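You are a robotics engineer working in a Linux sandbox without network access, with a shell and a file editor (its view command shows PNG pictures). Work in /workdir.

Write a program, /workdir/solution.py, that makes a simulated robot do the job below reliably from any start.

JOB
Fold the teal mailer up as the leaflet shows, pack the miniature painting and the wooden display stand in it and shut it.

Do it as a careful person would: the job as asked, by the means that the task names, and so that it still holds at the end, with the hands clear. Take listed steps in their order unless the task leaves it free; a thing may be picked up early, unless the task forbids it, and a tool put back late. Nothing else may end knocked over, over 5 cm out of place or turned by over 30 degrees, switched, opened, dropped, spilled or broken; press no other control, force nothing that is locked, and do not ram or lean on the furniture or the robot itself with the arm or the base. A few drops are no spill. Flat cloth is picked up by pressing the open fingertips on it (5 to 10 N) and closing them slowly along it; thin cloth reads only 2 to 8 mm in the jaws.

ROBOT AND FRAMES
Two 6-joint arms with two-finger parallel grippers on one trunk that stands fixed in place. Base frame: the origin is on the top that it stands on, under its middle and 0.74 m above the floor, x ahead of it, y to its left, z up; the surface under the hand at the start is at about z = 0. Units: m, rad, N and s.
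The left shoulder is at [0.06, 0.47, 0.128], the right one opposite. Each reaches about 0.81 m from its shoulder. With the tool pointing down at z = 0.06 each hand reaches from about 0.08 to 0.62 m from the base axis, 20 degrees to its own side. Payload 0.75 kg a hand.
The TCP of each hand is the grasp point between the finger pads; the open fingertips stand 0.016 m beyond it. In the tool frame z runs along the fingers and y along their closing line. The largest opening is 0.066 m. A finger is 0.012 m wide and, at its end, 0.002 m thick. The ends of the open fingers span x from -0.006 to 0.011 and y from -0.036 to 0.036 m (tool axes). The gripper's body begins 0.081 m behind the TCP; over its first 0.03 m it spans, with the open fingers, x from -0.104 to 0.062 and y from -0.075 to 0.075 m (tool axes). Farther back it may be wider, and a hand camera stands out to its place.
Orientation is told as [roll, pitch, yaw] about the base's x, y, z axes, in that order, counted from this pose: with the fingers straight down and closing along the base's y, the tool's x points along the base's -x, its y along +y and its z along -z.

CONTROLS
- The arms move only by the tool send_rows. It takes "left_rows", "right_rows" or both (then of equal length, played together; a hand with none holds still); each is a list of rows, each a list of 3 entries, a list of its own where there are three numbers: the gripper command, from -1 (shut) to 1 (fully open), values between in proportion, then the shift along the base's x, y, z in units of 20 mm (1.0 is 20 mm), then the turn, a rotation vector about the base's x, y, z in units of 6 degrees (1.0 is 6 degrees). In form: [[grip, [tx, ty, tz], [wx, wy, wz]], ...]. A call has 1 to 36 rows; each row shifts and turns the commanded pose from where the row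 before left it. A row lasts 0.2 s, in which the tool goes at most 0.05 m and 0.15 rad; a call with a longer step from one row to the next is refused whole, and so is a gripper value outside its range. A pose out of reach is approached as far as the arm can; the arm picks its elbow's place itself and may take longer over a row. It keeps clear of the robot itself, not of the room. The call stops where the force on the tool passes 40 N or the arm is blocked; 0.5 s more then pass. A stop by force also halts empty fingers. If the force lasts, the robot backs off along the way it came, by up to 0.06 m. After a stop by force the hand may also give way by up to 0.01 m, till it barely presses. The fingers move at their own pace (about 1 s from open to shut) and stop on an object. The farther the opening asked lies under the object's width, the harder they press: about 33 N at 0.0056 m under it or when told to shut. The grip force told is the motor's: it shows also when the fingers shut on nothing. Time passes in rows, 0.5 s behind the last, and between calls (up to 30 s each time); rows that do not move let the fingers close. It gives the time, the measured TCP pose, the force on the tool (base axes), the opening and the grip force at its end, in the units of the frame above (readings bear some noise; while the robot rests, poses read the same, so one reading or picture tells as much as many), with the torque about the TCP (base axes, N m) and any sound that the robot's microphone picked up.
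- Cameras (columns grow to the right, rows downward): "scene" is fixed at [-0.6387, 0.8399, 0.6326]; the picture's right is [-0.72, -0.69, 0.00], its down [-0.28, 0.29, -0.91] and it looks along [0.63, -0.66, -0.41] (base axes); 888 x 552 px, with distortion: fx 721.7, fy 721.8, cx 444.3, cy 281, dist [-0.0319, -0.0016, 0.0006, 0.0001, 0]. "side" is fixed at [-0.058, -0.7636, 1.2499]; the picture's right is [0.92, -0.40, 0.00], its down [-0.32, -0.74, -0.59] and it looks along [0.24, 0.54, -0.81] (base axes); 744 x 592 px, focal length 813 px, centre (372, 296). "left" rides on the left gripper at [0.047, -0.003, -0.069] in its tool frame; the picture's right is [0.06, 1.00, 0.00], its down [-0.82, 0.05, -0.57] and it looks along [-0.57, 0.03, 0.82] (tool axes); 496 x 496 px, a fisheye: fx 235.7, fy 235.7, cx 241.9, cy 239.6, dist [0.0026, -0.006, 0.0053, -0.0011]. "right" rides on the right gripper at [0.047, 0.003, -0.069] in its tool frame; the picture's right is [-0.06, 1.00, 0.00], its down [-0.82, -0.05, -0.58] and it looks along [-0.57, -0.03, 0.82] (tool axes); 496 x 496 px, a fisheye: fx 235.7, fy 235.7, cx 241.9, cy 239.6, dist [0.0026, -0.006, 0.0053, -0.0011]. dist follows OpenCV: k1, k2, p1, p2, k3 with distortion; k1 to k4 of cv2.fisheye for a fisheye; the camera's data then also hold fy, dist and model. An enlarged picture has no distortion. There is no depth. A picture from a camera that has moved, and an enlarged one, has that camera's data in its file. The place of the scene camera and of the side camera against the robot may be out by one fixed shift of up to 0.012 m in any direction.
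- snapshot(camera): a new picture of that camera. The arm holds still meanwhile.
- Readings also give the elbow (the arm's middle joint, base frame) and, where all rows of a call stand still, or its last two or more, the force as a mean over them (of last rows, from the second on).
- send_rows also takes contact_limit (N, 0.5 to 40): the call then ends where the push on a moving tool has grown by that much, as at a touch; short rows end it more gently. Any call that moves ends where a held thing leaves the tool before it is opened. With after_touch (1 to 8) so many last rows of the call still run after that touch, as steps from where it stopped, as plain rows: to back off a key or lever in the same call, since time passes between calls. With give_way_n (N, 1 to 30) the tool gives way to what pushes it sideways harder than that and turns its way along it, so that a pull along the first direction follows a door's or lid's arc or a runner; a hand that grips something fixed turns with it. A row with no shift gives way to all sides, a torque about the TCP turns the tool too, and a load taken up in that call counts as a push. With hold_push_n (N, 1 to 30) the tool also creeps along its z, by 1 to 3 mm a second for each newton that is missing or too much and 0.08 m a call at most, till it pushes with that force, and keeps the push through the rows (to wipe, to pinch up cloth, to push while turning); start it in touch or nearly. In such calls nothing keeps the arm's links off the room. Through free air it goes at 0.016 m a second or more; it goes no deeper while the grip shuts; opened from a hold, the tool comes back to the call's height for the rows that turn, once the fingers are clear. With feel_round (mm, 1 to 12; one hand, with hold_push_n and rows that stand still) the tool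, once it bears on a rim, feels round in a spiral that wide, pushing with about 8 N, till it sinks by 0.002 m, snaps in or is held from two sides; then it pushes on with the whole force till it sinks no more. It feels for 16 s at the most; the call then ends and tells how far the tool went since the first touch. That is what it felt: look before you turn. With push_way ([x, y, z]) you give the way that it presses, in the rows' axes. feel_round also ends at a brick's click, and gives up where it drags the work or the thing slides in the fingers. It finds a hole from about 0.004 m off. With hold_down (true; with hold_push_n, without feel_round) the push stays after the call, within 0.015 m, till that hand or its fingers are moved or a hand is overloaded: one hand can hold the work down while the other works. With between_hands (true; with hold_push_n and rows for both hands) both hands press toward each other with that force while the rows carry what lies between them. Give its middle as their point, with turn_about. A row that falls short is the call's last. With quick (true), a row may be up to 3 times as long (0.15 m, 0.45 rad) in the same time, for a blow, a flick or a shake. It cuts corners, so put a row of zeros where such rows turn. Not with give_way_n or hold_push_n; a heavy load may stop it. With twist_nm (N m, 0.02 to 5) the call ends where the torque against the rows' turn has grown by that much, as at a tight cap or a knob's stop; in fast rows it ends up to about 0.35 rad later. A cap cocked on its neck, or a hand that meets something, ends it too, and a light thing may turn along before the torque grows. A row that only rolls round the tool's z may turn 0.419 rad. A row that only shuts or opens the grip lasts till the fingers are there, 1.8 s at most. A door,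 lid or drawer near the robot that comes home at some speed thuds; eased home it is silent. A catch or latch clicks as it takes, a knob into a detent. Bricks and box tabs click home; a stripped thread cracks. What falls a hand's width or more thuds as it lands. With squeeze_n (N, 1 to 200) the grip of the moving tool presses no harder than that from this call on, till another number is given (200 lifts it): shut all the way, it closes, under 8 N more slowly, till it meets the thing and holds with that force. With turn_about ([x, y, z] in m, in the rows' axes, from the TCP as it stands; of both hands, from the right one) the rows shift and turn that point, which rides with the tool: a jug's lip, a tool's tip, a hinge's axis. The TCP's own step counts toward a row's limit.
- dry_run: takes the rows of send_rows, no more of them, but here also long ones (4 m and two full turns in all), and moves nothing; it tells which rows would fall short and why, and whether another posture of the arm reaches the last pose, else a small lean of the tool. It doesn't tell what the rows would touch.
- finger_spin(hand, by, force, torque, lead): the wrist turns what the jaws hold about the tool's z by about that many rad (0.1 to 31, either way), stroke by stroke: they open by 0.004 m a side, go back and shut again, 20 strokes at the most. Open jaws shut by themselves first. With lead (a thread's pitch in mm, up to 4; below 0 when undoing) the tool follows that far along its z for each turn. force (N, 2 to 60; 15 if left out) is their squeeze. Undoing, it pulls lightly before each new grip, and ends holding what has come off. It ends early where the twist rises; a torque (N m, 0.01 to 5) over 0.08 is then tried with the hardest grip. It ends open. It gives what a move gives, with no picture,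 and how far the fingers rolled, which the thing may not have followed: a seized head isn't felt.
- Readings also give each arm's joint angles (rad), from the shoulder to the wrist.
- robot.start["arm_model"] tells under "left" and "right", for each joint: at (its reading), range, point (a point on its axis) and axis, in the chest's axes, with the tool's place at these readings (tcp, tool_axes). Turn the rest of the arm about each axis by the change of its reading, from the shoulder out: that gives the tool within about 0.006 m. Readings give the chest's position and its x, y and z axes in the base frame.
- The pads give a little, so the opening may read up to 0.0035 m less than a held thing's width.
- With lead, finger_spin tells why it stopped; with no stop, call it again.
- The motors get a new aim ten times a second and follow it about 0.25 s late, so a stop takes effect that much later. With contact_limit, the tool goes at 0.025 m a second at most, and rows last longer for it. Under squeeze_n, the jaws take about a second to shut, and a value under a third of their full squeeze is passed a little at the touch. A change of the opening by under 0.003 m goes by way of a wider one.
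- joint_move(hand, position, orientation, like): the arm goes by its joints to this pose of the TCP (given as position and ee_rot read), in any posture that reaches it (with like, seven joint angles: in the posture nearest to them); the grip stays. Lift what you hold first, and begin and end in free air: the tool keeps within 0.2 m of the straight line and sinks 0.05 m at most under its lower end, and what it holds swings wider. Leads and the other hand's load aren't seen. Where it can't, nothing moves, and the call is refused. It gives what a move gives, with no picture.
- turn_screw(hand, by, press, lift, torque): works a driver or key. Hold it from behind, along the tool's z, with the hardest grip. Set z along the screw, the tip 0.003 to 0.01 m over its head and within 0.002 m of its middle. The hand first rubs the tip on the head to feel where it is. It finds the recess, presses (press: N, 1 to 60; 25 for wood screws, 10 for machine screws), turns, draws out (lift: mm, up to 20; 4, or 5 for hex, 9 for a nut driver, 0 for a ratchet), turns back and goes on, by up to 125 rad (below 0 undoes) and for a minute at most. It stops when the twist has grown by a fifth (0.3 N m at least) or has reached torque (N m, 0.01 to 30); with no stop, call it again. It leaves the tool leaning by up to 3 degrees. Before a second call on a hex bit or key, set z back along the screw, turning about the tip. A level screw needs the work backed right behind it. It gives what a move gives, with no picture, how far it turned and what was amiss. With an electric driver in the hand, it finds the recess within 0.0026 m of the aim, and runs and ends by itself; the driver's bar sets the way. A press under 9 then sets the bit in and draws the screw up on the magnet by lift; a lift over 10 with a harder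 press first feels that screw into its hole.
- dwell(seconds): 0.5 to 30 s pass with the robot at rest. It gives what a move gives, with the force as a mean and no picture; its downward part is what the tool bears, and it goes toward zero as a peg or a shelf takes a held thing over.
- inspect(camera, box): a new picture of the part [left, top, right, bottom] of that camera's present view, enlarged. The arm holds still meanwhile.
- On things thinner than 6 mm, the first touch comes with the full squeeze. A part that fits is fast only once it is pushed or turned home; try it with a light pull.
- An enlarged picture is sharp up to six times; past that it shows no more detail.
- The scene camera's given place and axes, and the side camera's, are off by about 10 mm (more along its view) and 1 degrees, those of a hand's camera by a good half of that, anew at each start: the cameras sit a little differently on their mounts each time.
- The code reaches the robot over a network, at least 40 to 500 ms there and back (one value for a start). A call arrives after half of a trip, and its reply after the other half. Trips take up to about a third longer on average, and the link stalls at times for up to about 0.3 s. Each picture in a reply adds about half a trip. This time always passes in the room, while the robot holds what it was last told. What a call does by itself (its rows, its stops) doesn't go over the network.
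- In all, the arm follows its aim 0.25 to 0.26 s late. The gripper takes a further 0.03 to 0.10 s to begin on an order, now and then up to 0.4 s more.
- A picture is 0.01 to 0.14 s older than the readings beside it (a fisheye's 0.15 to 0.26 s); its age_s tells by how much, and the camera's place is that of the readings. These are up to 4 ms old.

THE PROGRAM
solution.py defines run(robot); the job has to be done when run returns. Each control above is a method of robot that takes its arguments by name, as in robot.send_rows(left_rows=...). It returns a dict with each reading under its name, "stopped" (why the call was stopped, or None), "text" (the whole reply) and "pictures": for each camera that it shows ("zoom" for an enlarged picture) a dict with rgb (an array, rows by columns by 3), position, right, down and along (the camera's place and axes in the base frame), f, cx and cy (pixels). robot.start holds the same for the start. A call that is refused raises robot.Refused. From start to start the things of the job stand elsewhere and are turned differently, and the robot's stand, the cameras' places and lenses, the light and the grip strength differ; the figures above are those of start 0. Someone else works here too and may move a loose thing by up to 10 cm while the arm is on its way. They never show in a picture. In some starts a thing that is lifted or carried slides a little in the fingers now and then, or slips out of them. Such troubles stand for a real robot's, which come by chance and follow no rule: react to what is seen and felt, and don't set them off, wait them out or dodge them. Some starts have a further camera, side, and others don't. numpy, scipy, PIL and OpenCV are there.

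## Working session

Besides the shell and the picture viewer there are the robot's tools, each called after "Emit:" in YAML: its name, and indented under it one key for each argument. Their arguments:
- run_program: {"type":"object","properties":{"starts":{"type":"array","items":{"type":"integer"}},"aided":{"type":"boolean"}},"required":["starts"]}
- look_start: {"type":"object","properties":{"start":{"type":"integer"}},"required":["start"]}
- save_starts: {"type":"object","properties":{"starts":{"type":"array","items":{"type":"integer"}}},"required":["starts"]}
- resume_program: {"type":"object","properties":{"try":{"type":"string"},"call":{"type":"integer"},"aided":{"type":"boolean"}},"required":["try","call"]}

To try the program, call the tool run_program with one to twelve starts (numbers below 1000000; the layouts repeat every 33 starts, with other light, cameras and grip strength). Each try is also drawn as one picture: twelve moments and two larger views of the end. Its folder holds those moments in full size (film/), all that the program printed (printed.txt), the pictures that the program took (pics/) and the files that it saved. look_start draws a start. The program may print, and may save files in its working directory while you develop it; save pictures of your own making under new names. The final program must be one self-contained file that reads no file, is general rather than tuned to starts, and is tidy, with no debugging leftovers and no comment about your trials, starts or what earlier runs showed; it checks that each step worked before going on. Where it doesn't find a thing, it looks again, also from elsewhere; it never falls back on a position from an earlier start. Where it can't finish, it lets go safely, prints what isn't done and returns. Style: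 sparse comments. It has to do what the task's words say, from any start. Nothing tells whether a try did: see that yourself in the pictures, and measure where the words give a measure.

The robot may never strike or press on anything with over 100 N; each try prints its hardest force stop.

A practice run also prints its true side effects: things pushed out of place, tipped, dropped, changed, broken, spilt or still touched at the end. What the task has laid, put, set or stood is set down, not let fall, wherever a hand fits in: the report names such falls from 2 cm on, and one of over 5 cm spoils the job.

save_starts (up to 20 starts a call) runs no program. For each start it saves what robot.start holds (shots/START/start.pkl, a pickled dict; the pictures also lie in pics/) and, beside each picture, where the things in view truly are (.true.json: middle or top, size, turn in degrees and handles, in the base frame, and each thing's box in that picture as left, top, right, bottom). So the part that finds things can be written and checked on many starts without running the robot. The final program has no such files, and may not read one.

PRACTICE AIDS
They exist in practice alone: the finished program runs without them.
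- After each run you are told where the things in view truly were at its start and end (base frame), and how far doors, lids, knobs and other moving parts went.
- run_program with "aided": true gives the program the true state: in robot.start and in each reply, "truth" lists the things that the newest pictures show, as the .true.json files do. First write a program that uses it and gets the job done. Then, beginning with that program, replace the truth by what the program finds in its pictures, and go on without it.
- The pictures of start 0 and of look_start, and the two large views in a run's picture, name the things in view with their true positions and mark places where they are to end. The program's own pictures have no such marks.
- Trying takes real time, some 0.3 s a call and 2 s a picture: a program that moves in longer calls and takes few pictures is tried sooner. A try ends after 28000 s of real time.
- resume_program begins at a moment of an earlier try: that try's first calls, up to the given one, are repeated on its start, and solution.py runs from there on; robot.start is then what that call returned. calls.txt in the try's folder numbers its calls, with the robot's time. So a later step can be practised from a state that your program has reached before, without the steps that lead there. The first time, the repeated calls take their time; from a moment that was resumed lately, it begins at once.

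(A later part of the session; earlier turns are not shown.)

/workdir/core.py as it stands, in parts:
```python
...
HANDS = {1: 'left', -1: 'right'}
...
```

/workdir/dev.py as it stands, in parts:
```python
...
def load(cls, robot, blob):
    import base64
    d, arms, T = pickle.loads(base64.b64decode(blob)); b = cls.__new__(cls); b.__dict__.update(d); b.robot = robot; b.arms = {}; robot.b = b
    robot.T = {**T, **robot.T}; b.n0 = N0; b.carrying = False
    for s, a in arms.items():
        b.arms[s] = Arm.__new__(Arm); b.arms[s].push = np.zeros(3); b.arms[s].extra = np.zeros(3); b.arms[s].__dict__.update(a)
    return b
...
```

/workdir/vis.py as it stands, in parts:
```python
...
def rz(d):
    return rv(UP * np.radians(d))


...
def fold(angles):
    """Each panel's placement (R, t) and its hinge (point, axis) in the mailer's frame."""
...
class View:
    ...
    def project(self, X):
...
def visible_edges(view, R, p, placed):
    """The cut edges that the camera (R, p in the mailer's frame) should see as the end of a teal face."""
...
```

```bash
cd /workdir; for s in 21 31 12; do echo "=== $s"; cut -c1-170 runs/076_start$s/log.txt | sed -e 's/lfe=90 lbe=90 lo=90/L90/; s/rfe=90 rbe=90 ro=90/R90/' | head -90; done
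```

```text
=== 21
6 L[53 167 56] e[13 -3 6] F[-1 -3 -1] w65.9 R[38 -169 52] e[-2 1 2] F[3 2 -1] w66.0 M=165,68,2,23,t0  left hand out of reach, approached as far as the arm can: row 5 (row
cal 10 [-4.8 -0.1  0. ] 0.17 rms 0.55 [  0.4  -0.   -0.   -0.9   1.3   1.2 -11.1   3.1   0. ] [ 0.8  0.4 -0.2 -2.3  1.2 -0.2 -2.7 -0.5  4.4]
SAVED cal call 21 M=165,68,2,23,t0
SAVED park call 26 M=165,68,2,23,t0
SAVED aside call 36 M=165,68,2,23,t0
ASIDE display stand [  51. -308.    8.]
[  39. -252.   23.]
SAVED aside call 89 M=165,68,2,23,t0
SAVED pry call 107 lw=23 M=166,63,2,22,t0
SAVED lid call 123 B=36 Lid=1 lw=30 M=167,62,2,21,t0
SAVED drag call 140 B=33 Lid=1 lw=30 M=236,22,2,5,t0
SAVED rfront call 156 F=24 B=34 lw=30 rw=1 M=240,23,2,4,t0
SAVED back call 173 F=24 B=70 Lid=1 lw=29 rw=1 M=240,23,2,4,t0
SAVED front call 192 F=92 B=70 Lid=1 lfe=-35 lw=29 rfe=-35 rw=1 M=240,23,2,4,t0
SAVED ears1 call 219 F=84 B=65 Lid=1 lfe=77 lbe=79 lw=29 rfe=-35 rw=1 M=240,22,2,4,t0
SAVED ears-1 call 247 F=83 B=62 Lid=1 lfe=77 lbe=79 lw=29 rfe=80 rbe=78 rw=1 M=241,22,2,4,t0
SAVED raised1 call 262 F=87 B=62 Lid=1 lfe=84 lbe=79 lo=44 lt=1 li=1 lw=29 rfe=80 rbe=78 rw=1 M=241,21,2,4,t0
281 L[1 102 16] e[1 -3 3] F[-1 -5 21] w8.8 F=86 B=90 Lid=6 L90 lt=80 li=100 lw=23 M=243,17,2,4,t0  heard: click, click
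SAVED locked1 call 289 F=86 B=90 Lid=1 L90 lt=81 li=98 lw=23 rfe=80 rbe=78 rw=1 M=211,19,2,-11,t0
SAVED raised-1 call 304 F=87 B=86 Lid=1 L90 lt=81 li=98 lw=23 rfe=84 rbe=83 ro=44 rt=1 ri=1 rw=1 M=211,18,2,-11,t0
319 R[2 -94 18] e[2 0 3] F[1 0 0] w34.3 R90 rt=99 ri=56 stopped in row 3 (right hand): the held thing left the tool; the commanded 
323 R[-17 -100 99] e[1 3 7] F[0 1 -3] w29.7 F=88 rt=80 ri=99 M=212,19,2,-10,t0  heard: click, click
SAVED locked-1 call 329 F=88 B=86 Lid=1 L90 lt=81 li=98 lw=23 R90 rt=80 ri=99 rw=1 M=212,19,2,-10,t0
painting [ 8.9 35.1] -0.16815143241773
SAVED packp call 358 F=88 B=86 Lid=1 L90 lt=81 li=98 lw=23 R90 rt=80 ri=99 rw=1 M=212,19,2,-10,t0
display stand [  0.1 -31.3] -0.16815143241773
SAVED packd call 387 F=88 B=86 Lid=1 L90 lt=81 li=98 lw=23 R90 rt=80 ri=99 rw=1 M=213,23,2,-11,t0
SAVED wings call 400 F=88 B=86 L90 lt=81 li=98 lw=54 R90 rt=80 ri=99 rw=52 M=211,24,2,-11,t0
SAVED tuck call 418 F=87 B=86 T=56 L90 lt=82 li=98 lw=54 R90 rt=80 ri=99 rw=52 M=208,31,2,-12,t0
SAVED pinch-1 call 434 F=87 B=86 Lid=1 T=56 L90 lt=82 li=97 lw=54 R90 rt=80 ri=99 rw=88 M=212,35,2,-10,t0
SAVED pinch1 call 450 F=87 B=86 T=56 L90 lt=82 li=97 lw=89 R90 rt=84 ri=96 rw=88 M=213,30,2,-10,t0
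457 R[12 7 144] e[38 -3 34] F[0 -4 1] w53.8 B=89 Lid=2 T=112 M=183,28,2,-11,t0 stopped in row 5 (right hand): the held thing left the tool; the commanded 
SAVED shut call 469 F=87 B=90 Lid=7 T=57 L90 lt=82 li=97 lw=89 R90 rt=84 ri=96 rw=88 M=144,-15,2,8,t0
470 L[123 99 64] e[0 1 -3] F[-3 3 2] w0.0  
471 L[75 58 43] e[-1 0 1] F[0 1 1] w0.0  
472 R[72 -12 258] e[-2 -1 -2] F[-2 -1 0] w46.7  
473 R[58 11 219] e[0 1 2] F[1 1 2] w46.7  
474 R[37 9 187] e[1 -1 -2] F[4 4 2] w55.7 Lid=11 T=77 
475 R[15 8 153] e[7 -2 0] F[2 4 3] w54.3 Lid=18 T=115 M=143,-15,2,8,t0 
476 R[-18 9 114] e[8 -1 4] F[-1 -1 0] w52.7 B=91 Lid=47 T=122 stopped in row 10 (right hand): the held thing left the tool; the commanded
477 R[-23 12 102] e[9 2 11] F[-2 1 5] w52.6 Lid=54 T=120 lw=88 M=146,-13,2,8,t0 
478 R[-25 12 90] e[9 2 10] F[0 2 3] w54.2 Lid=64 T=115 M=150,-12,2,7,t0 
479 R[-27 11 89] e[10 1 13] F[-2 -2 0] w52.3 Lid=68 T=111 M=151,-13,2,8,t0 
480 R[-36 13 83] e[6 3 10] F[0 -2 2] w49.3 Lid=77 T=98 lw=89 rw=89 M=148,-12,2,8,t0 
481 R[-50 -19 148] e[0 2 7] F[-1 1 -3] w66.1 Lid=43 T=73 M=140,-24,2,9,t0 
482 L[121 106 72] e[2 1 1] F[3 -2 -3] w0.0  
483 L[64 265 293] e[1 1 3] F[0 -1 3] w66.1 R[-7 -237 298] e[1 4 8] F[0 1 2] w66.1  
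SAVED shut call 487 F=87 B=91 Lid=43 T=73 L90 lt=82 li=97 lw=89 R90 rt=84 ri=96 rw=89 M=140,-24,2,9,t0
         ~~~~^^^^^^^^^^^^
  File "solution.py", line 1174, in main
    step('shut', b.shut_lid, lambda A: A['lid'] > 68)
    ~~~~^^^^^^^^^^^^^^^^^^^^^^^^^^^^^^^^^^^^^^^^^^^^^
  File "solution.py", line 1149, in step
    raise Stuck(name)
<run_path>.Stuck: shut

=== 31
cal 10 [ 2.8 -1.5  0. ] -0.22 rms 0.53 [ 0.  -0.  -0.1  0.1 -0.6  0.2 -2.5 -1.9  2.8] [  1.1   0.5  -0.4  -3.6  -0.9  -2.6   7.3   2.9 -10.4]
SAVED cal call 20 M=217,20,2,17,t0
SAVED park call 25 M=217,20,2,17,t0
ASIDE painting [307. 279.  56.]
[337. 311. 135.]
SAVED aside call 54 M=217,20,2,17,t0
SAVED aside call 64 M=217,20,2,17,t0
73 L[206 125 2] e[1 5 0] F[-7 12 28] w56.9  
SAVED pry call 83 lw=22 M=219,16,2,16,t0
SAVED lid call 99 B=37 Lid=1 lw=30 M=219,14,2,14,t0
SAVED drag call 111 B=34 Lid=1 lw=30 M=236,11,2,5,t0
SAVED rfront call 127 F=24 B=36 lw=30 ro=1 rw=1 M=240,15,2,5,t0
SAVED back call 144 F=24 B=70 Lid=1 lw=26 rw=1 M=240,15,2,5,t0
SAVED front call 163 F=91 B=70 Lid=1 lfe=-35 lw=26 rfe=-35 rw=1 M=241,16,2,4,t0
SAVED ears1 call 191 F=83 B=63 Lid=1 lfe=77 lbe=79 lw=26 rfe=-35 rw=1 M=242,17,2,4,t0
SAVED ears-1 call 217 F=82 B=64 Lid=1 lfe=77 lbe=79 lw=26 rfe=80 rbe=82 rw=1 M=242,17,2,4,t0
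SAVED raised1 call 232 F=88 B=64 Lid=1 lfe=84 lbe=79 lo=44 lt=1 li=1 lw=26 rfe=80 rbe=82 ro=1 rw=1 M=241,15,2,4,t0
251 L[3 104 14] e[3 -1 1] F[0 -1 18] w8.8 F=87 B=88 Lid=7 L90 lt=81 li=100 lw=23 M=241,13,2,3,t0  heard: click, click
SAVED locked1 call 259 F=87 B=89 Lid=1 L90 lt=81 li=98 lw=23 rfe=80 rbe=82 rw=2 M=204,18,2,-14,t0
SAVED raised-1 call 274 F=87 B=88 Lid=1 L90 lt=81 li=98 lw=23 rfe=84 rbe=85 ro=45 rt=1 ri=1 rw=1 M=203,17,2,-14,t0
291 R[-1 -103 17] e[-1 2 4] F[0 1 18] w8.8 F=88 R90 rt=81 ri=99 M=203,18,2,-15,t0  heard: click, click
SAVED locked-1 call 299 F=88 B=88 Lid=1 L90 lt=81 li=98 lw=23 R90 rt=82 ri=97 rw=1 M=202,19,2,-15,t0
painting [-0.7 33.5] 180.22371821174679
SAVED packp call 329 F=88 B=88 Lid=1 L90 lt=81 li=98 lw=23 R90 rt=82 ri=97 rw=1 M=202,17,2,-15,t0
display stand [  2.4 -30.9] 0.22371821174678175
SAVED packd call 358 F=88 B=88 Lid=1 L90 lt=81 li=98 lw=23 R90 rt=82 ri=97 rw=1 M=204,20,2,-15,t0
SAVED wings call 371 F=88 B=88 Lid=1 L90 lt=81 li=98 lw=53 R90 rt=82 ri=97 rw=53 M=203,20,2,-15,t0
SAVED tuck call 389 F=87 B=87 Lid=1 T=56 L90 lt=82 li=98 lw=53 R90 rt=82 ri=97 rw=53 M=200,18,2,-17,t0
SAVED pinch-1 call 405 F=89 B=91 Lid=1 T=56 L90 lt=83 li=97 lw=49 R90 rt=82 ri=97 rw=62 M=208,23,2,-12,t0
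406 L[-65 97 98] e[3 0 3] F[1 -1 2] w33.1  
407 L[-69 64 45] e[-2 2 -2] F[-1 2 0] w33.1  
408 L[-68 62 46] e[-1 0 -1] F[-1 4 0] w2.6 M=208,23,2,-11,t0 
409 L[-70 62 46] e[-2 0 -1] F[3 -6 7] w2.5 M=206,22,2,-12,t1 
410 L[-70 62 46] e[-2 0 0] F[0 1 23] w2.5  
411 R[50 -180 157] e[3 -3 0] F[1 0 1] w37.2  
412 R[44 -141 142] e[-3 -1 -1] F[-1 -2 0] w37.2  
413 R[58 -66 140] e[1 0 -3] F[-3 -6 0] w17.0 Lid=-1 rw=158 M=207,23,2,-12,t0 
414 R[35 -64 141] e[2 2 0] F[3 4 -2] w65.9 rw=89 M=207,23,2,-11,t0 
415 R[36 -161 142] e[3 4 0] F[1 4 0] w65.9  
416 L[-71 104 104] e[-1 -2 -3] F[1 -2 -2] w36.7 lt=85 li=94 M=206,26,2,-11,t0 
417 L[-93 216 292] e[1 -3 2] F[0 0 -3] w65.6 R[14 -276 291] e[0 4 1] F[-1 0 -2] w65.9 Lid=0 
SAVED pinch-1 call 421 F=89 B=91 T=56 L90 lt=85 li=94 lw=49 R90 rt=82 ri=97 rw=89 M=206,26,2,-11,t0
SAVED pinch1 call 437 F=88 B=91 T=56 L90 lt=85 li=94 lw=89 R90 rt=85 ri=95 rw=89 M=205,21,2,-11,t0
444 R[-3 12 117] e[23 2 7] F[0 -1 2] w52.2 Lid=14 T=113 M=177,26,2,-8,t0 stopped in row 10 (right hand): the held thing left the tool; the commanded
SAVED shut call 455 F=88 B=91 Lid=6 T=58 L90 lt=85 li=94 lw=89 R90 rt=85 ri=95 rw=89 M=150,-12,2,8,t0
456 L[121 101 65] e[-1 3 -2] F[-3 2 1] w0.0  
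457 L[75 57 42] e[-2 -1 0] F[0 0 1] w0.0  
458 R[65 -17 257] e[-5 -6 -2] F[-5 -4 -3] w47.5  
459 R[57 10 218] e[3 0 1] F[1 1 2] w47.5  
460 R[33 12 187] e[0 2 -1] F[4 5 2] w56.7 Lid=12 T=76 
461 R[12 12 153] e[4 2 0] F[2 5 4] w54.6 Lid=19 T=113 
462 R[-15 12 116] e[11 2 6] F[0 3 5] w51.8 Lid=44 T=126 M=148,-13,2,8,t0 
463 R[-23 12 96] e[9 2 4] F[-2 -1 7] w51.1 Lid=59 T=124 M=151,-13,2,8,t0 
464 R[-24 12 85] e[10 2 5] F[-1 0 6] w55.0 Lid=67 T=117 M=156,-12,2,8,t0 
465 R[-29 14 87] e[9 4 10] F[-2 1 2] w51.5 Lid=70 T=111 M=157,-11,2,8,t0 stopped in row 2 (right hand): the held thing left the tool; the commanded 
466 R[-34 11 80] e[7 1 7] F[-1 -2 2] w49.6 Lid=80 T=98 M=157,-13,2,8,t0 
467 R[-44 -23 141] e[6 -1 0] F[0 1 -3] w65.8 M=156,-14,2,8,t0 
468 L[120 105 73] e[1 0 1] F[0 0 -3] w0.0  
469 L[51 261 294] e[3 -4 4] F[1 0 2] w65.5 R[-15 -243 292] e[5 -2 2] F[0 1 3] w65.8  
SAVED shut call 473 F=88 B=91 Lid=80 T=98 L90 lt=85 li=94 lw=89 R90 rt=85 ri=95 rw=89 M=156,-14,2,8,t0
474 L[-48 21 133] e[-4 4 0] F[0 4 -2] w0.3  
475 L[-45 5 98] e[-1 1 1] F[0 1 0] w0.3  
476 L[-43 -1 63] e[1 -1 -5] F[-1 -1 7] w0.3 Lid=91 T=89 M=157,-14,2,8,t0 
477 L[-43 -2 63] e[1 -2 -4] F[-1 1 14] w0.3  
479 L[-41 -2 77] e[3 -2 -3] F[-1 -1 -3] w0.3 M=157,-12,2,8,t0 
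480 L[-41 20 144] e[3 -4 -2] F[-1 -1 -3] w0.3  
481 L[47 264 288] e[4 -4 -2] F[0 -1 3] w65.9  
SAVED press call 485 F=88 B=91 Lid=91 T=89 L90 lt=85 li=94 lw=89 R90 rt=85 ri=95 rw=89 M=157,-12,2,8,t0
SAVED end call 490 F=88 B=91 Lid=91 T=89 L90 lt=85 li=94 lw=89 R90 rt=85 ri=95 rw=89 M=157,-12,2,8,t0
=== 12
cal 10 [-2.   0.2  0. ] 0.72 rms 0.88 [-1.1 -0.8  0.4  2.2  1.6 -1.  -5.1  3.4  0.5] [ 0.4 -0.1  0.   0.8 -1.1 -1.   0.3  1.6  4.5]
SAVED cal call 20 M=163,93,2,-1,t0
SAVED park call 25 M=163,93,2,-1,t0
SAVED aside call 35 M=163,93,2,-1,t0
ASIDE display stand [ 236. -267. -158.]
[ 252. -341.  179.]
SAVED aside call 64 M=163,93,2,-1,t0
SAVED pry call 83 lw=21 M=164,90,2,-2,t0
SAVED lid call 99 B=38 Lid=1 lw=24 M=164,91,2,-2,t0
SAVED drag call 117 B=34 Lid=1 lw=24 M=233,24,2,-3,t0
SAVED rfront call 133 F=23 B=36 lw=24 rw=1 M=237,22,2,-3,t0
SAVED back call 150 F=23 B=72 Lid=1 lw=21 rw=1 M=237,23,2,-3,t0
SAVED front call 169 F=91 B=72 Lid=1 lfe=-33 lw=21 rfe=-33 rw=1 M=238,23,2,-3,t0
SAVED ears1 call 196 F=82 B=67 Lid=1 lfe=78 lbe=78 lt=1 lw=21 rfe=-33 rw=1 M=241,22,2,-4,t0
SAVED ears-1 call 224 F=82 B=65 lfe=78 lbe=78 lt=1 lw=21 rfe=79 rbe=78 rw=1 M=241,22,2,-4,t0
SAVED raised1 call 239 F=88 B=65 lfe=84 lbe=78 lo=44 lt=1 li=1 lw=21 rfe=79 rbe=78 rw=1 M=241,23,2,-4,t0
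256 L[2 94 17] e[2 0 2] F[0 0 0] w32.2 F=86 B=88 Lid=7 lfe=90 lbe=90 lo=89 lt=98 li=59 lw=20 M=240,20,2,-4,t0 stopped in row 3 (left hand): the held thing left the tool; 
SAVED locked1 call 266 F=86 B=91 Lid=2 L90 lt=80 li=99 lw=20 rfe=79 rbe=78 ro=1 rw=2 M=230,19,2,-10,t0
273 R[-23 -99 128] e[0 -1 -3] F[1 -4 -2] w39.7 F=87 Lid=1 rfe=89 rbe=89 ro=82 rt=7 ri=7 rw=1 M=230,20,2,-10,t0  heard: click, click
SAVED raised-1 call 281 F=87 B=86 Lid=1 L90 lt=80 li=99 lw=20 rfe=84 rbe=83 ro=44 rt=1 ri=1 rw=1 M=230,20,2,-10,t0
298 R[-1 -102 12] e[-1 3 -1] F[1 9 12] w8.7 R90 rt=80 ri=100 M=228,23,2,-10,t0  heard: click, click
SAVED locked-1 call 306 F=87 B=86 Lid=1 L90 lt=80 li=99 lw=20 R90 rt=80 ri=99 rw=1 M=227,23,2,-11,t0
painting [ 7.  34.6] 0.2787634067247975
SAVED packp call 335 F=87 B=86 Lid=1 L90 lt=80 li=99 lw=20 R90 rt=80 ri=99 rw=1 M=227,24,2,-11,t0
display stand [ -0.2 -37.9] -0.7212365932752025
SAVED packd call 364 F=87 B=86 Lid=1 L90 lt=80 li=99 lw=20 R90 rt=80 ri=99 rw=1 M=227,22,2,-11,t0
SAVED wings call 377 F=87 B=86 L90 lt=80 li=99 lw=53 R90 rt=80 ri=99 rw=52 M=225,20,2,-10,t0
SAVED tuck call 395 F=87 B=86 Lid=1 T=55 L90 lt=80 li=99 lw=53 R90 rt=80 ri=99 rw=52 M=224,21,2,-10,t0
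SAVED pinch-1 call 411 F=87 B=86 T=55 L90 lt=80 li=99 lw=53 R90 rt=80 ri=99 rw=90 M=226,21,2,-10,t0
SAVED pinch1 call 427 F=87 B=86 Lid=-1 T=55 L90 lt=80 li=99 lw=89 R90 rt=82 ri=97 rw=90 M=227,19,2,-9,t0
SAVED shut call 445 F=87 B=91 Lid=77 T=98 L90 lt=81 li=99 lw=89 R90 rt=82 ri=97 rw=90 M=230,13,2,-10,t0
446 L[-46 16 140] e[-2 -1 1] F[-2 3 -1] w0.2  
447 L[-43 5 102] e[1 0 -1] F[0 -1 2] w0.2  
448 L[-44 3 64] e[0 3 -4] F[1 1 8] w0.2 Lid=91 T=89 M=231,13,2,-10,t0 
449 L[-44 3 63] e[0 3 -4] F[0 3 14] w0.2  
451 L[-43 1 78] e[1 1 -2] F[0 0 -4] w0.2  
452 L[-43 24 143] e[1 0 -2] F[0 0 -2] w0.2  
453 L[-97 227 290] e[4 -1 0] F[1 -1 2] w65.9  
SAVED press call 457 F=87 B=91 Lid=91 T=89 L90 lt=81 li=99 lw=89 R90 rt=82 ri=97 rw=90 M=231,13,2,-10,t0
SAVED end call 462 F=87 B=91 Lid=91 T=89 L90 lt=81 li=99 lw=89 R90 rt=82 ri=97 rw=90 M=231,13,2,-10,t0
```

```bash
cd /workdir; cat > rec.py <<'E'
import pickle, cv2, numpy as np
from job import *
SH = {'front wall': 'front', 'back wall': 'back', 'lid': 'lid', 'tuck flap': 'tuck'}
for _s, _n in HANDS.items():
    for _a, _b in {'front ear': 'frontear', 'back ear': 'backear', 'outer wall': 'outer', 'wall top': 'top', 'inner wall': 'inner', 'lid wing': 'wing'}.items():
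        SH[_n + ' ' + _a] = (_b, _s)
def short(k):
    return {'front': 'F', 'back': 'B', 'lid': 'Lid', 'tuck': 'T'}[k] if isinstance(k, str) else 'lr'[k[1] < 0] + {'frontear': 'fe', 'backear': 'be', 'outer': 'o', 'top': 't', 'inner': 'i', 'wing': 'w'}[k[0]]
def recs(d): return pickle.load(open(f'runs/{d}/rec.pkl','rb'))
def view(r,s):
    png,pic,cam=r[s]; v=View(dict(pic,rgb=cv2.imdecode(png,1))); v.p,v.R=cam; return v
def truth(r):
    T=r['T']; m=T['teal mailer']
    return np.array([*m['centre'][:2],0])*1000+r['dc'], (m['yaw']+270)%360-180+r['dy'], {v:T['teal mailer '+k]['now'] for k,v in SH.items()}
E
python3 -c "
from rec import *
R=recs('076_start12')
print([(i,r['kind'][0:2],r.get('name',r.get('item',''))) for i,r in enumerate(R)])
L=[r for r in R if r['kind']=='look']
sel=[L[i] for i in (0,4,8,10,12,14,18,22)]
ims=[np.hstack([view(r,s).pic['rgb'] for s in (1,-1)]) for r in sel]
print([r['name'] for r in sel])
im=np.vstack([np.hstack(ims[i:i+2]) for i in range(0,8,2)])
cv2.imwrite('/tmp/a.png',cv2.resize(im,None,fx=.8,fy=.8,interpolation=cv2.INTER_AREA)[...,::-1])
"; cat d12.py; sed -n 1,200p dry.py
```

```text
[(0, 'lo', 'park'), (1, 'su', ''), (2, 'lo', 'aside'), (3, 'su', ''), (4, 'sp', 'display stand'), (5, 'sp', 'display stand'), (6, 'lo', 'aside'), (7, 'lo', 'pry'), (8, 'lo', 'lid'), (9, 'lo', 'drag'), (10, 'lo', 'rfront'), (11, 'lo', 'back'), (12, 'lo', 'front'), (13, 'lo', 'ears1'), (14, 'lo', 'ears-1'), (15, 'lo', 'raised1'), (16, 'lo', 'locked1'), (17, 'lo', 'raised-1'), (18, 'lo', 'locked-1'), (19, 'su', ''), (20, 'sp', 'painting'), (21, 'sp', 'painting'), (22, 'lo', 'packp'), (23, 'su', ''), (24, 'sp', 'display stand'), (25, 'sp', 'display stand'), (26, 'lo', 'packd'), (27, 'lo', 'wings'), (28, 'lo', 'tuck'), (29, 'lo', 'pinch-1'), (30, 'lo', 'pinch1'),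 (31, 'lo', 'shut'), (32, 'lo', 'press'), (33, 'lo', 'end')]
['park', 'lid', 'front', 'ears-1', 'locked1', 'locked-1', 'tuck', 'press']
from dry import *
pose = tuple(map(float, sys.argv[1:4]))
b = Dry(*pose); b.robot = RB(); b.every = 3; b.checking = False; b.park(1, -1); b.checking = True; b.angles = {'back': 27, ('wing', 1): 25}
for st in chain_(b):
    if st == 'wings': b.angles.update({('outer', 1): 51, ('top', 1): 40, ('inner', 1): 64}); b.roll_side(1); b.angles.update({('outer', 1): 90, ('top', 1): 90, ('inner', 1): 90})
for w, d in b.log.items():
    if w.split(':')[0] in sys.argv[4:]:
        x = sorted((round(v), k) for k, v in d.items() if v < 5)
        if x: print(w, ' | '.join(f'{v} {k}' for v, k in x[:3]).replace("'", ''))
from sim import *
from job import *
import sys
class Dry(Job, Sim):
    log = {}; stage = ''; every = 2
    def look(s, *a, **k): pass
    def settle(s, *a, **k): return True
    def move(s, ways, step=35, swing=False, **k):
        plans = {h: s.arms[h].plan(w if isinstance(w, list) else [w], step, swing) for h, w in ways.items()}
        n = max(map(len, plans.values())); s.rows = getattr(s, 'rows', 0) + n + 3
        f = sys._getframe(1)
        while f.f_code.co_name in ('go', 'park', 'approach', 'leave', 'hold', 'let_go', 'hold_front', 'press'): f = f.f_back
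        where = f'{f.f_code.co_name}:{f.f_lineno}'
        for i in range(n):
            for h, p in plans.items():
                a = s.arms[h]; a.aim, a.grip, a.push = p[min(i, len(p) - 1)]; a.q = a.aim; a.width = max(0, 33 * (a.grip + 1))
            if (n - 1 - i) % s.every == 0 and s.checking:
                for key, v in s.check({h: (a.goal, a.width) for h, a in s.arms.items()}, s.angles).items():
                    if not swing and key[2:5] in ('tip', 'fin') and 'table' not in key and 'other' not in key and 'THING' not in key and 'pole' not in key and 'leaf' not in key: continue
                    if v < s.log.get(where, {}).get(key, 12): s.log.setdefault(where, {})[key] = v
        return True
    def report(s):
        for w, d in s.log.items(): print(w, ' | '.join(f'{v:.0f} {k}' for k, v in sorted(d.items(), key=lambda x: x[1])[:4]).replace("'", ''))
        s.log.clear()

class RB:
    def dwell(s, **k): return {'text': ''}
def boxes(T):
    out = {}
    for n, t in T.items():
        if n.startswith('teal') or n.startswith('goal') or 'size' not in t: continue
        a, b = np.array(t['size'][:2]) * 500
        out[n.split()[0]] = np.array([(x, y, z) for x in np.linspace(-a, a, 9) for y in np.linspace(-b, b, 7) for z in (2, 16)]) @ rz(t['yaw']).T + [*np.array(t['centre'][:2]) * 1000, 0]
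    return out
def chain_(b):
    A = b.angles
    yield 'pry'; b.raise_front_wall()
    yield 'back'; b.fold_back_wall(); A['back'] = 70
    yield 'front'; b.fold_front_wall()
    for s in (1, -1): yield 'ears'; b.fold_ears(s)
    A['back'] = 64
    for s in (1, -1):
        yield 'raise'; b.raise_side(s)
        yield 'roll'; b.roll_side(s); A.update({'back': 86, **{(n, s): 90 for n in ('outer', 'top', 'inner', 'frontear', 'backear')}})
    yield 'wings'; b.bend_wings()
    yield 'tuck'; b.bend_tuck()
    yield 'pinch'; b.pinch_wing(-1); b.pinch_wing(1)
    yield 'shut'; b.shut_lid()
    b.press_lid(); yield 'end'
```

View /tmp/a.png

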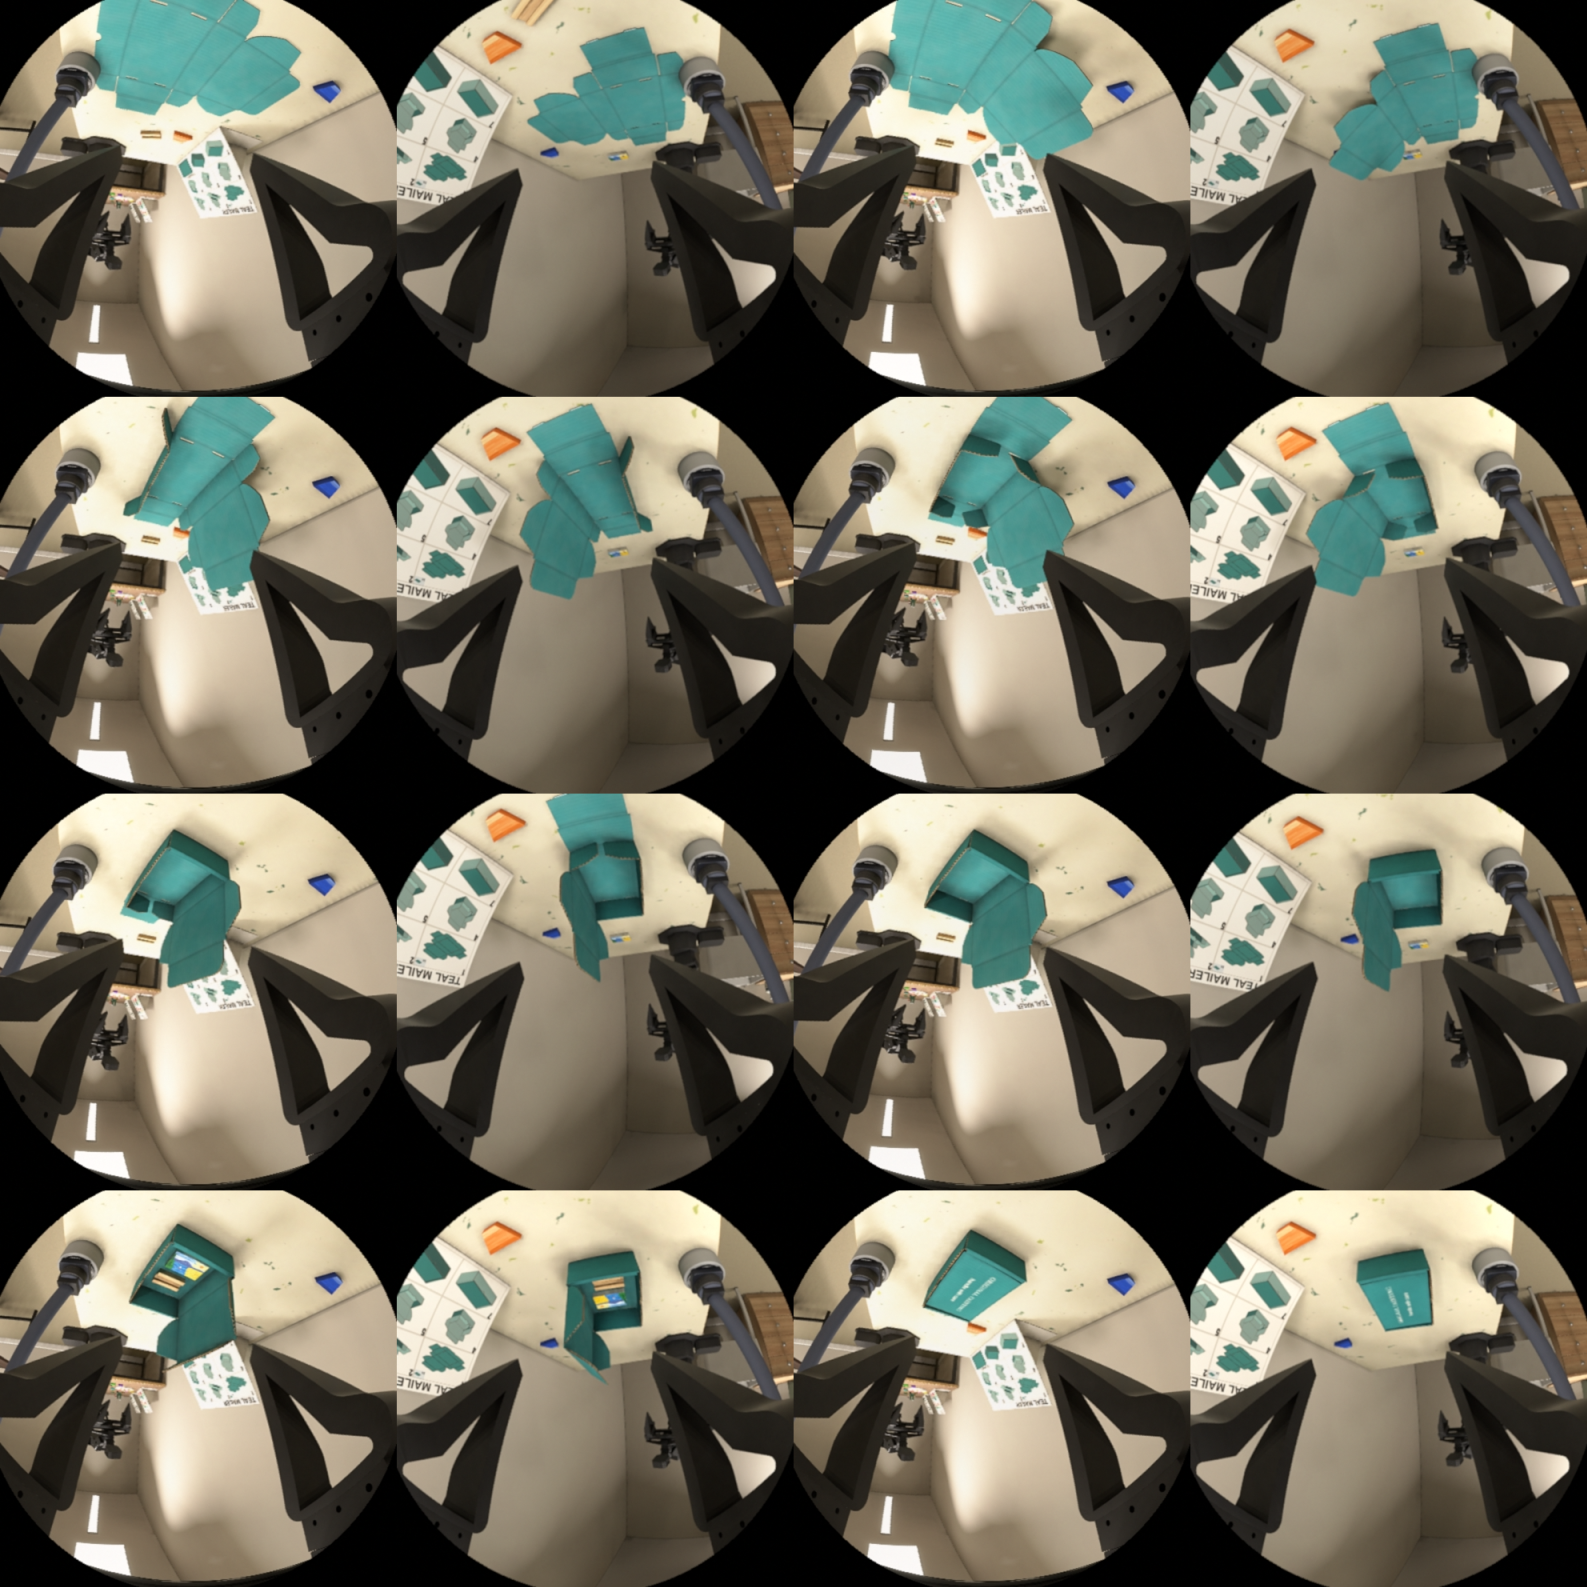

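```bash
cd /workdir; cat > v1.py <<'E'
from rec import *
import sys
def crop(r,s,pose=None,k=3,half=100,lines=True):
    v=view(r,s); c,y,A=pose or truth(r)
    R,p=rz(-y)@v.R,(v.p-c)@rz(y)
    m=v.project((np.array([[20,0,60.]])-p)@R)[0].round().astype(int)
    im=cv2.copyMakeBorder(v.pic['rgb'],half,half,half,half,0)[m[1]:m[1]+2*half,m[0]:m[0]+2*half]
    im=cv2.resize(im,None,fx=k,fy=k,interpolation=cv2.INTER_CUBIC)
    if lines:
        P=fold(A); flat,owner,off,along=visible_edges(v,R,p,P)
        X=np.einsum('nij,nj->ni',np.array([q[0] for q in P.values()])[owner],flat)+np.array([q[1] for q in P.values()])[owner]
        for q in (v.project((X-p)@R)-m+half+.5)*k-.5: cv2.circle(im,tuple(q.round().astype(int)),1,(255,0,0),-1)
    return im[::-1,::-1]
if __name__=='__main__':
    R={r['name']:r for r in recs(sys.argv[1]) if r['kind']=='look'}
    ims=[np.vstack([crop(R[n],s,k=3,half=85,lines=l) for s,l in ((1,0),(1,1),(-1,1))]) for n in sys.argv[2:]]
    cv2.imwrite('/tmp/a.png',np.hstack(ims)[...,::-1])
E
python3 v1.py 076_start20 ears-1 locked-1 pinch1
```

```text
(no output)
```

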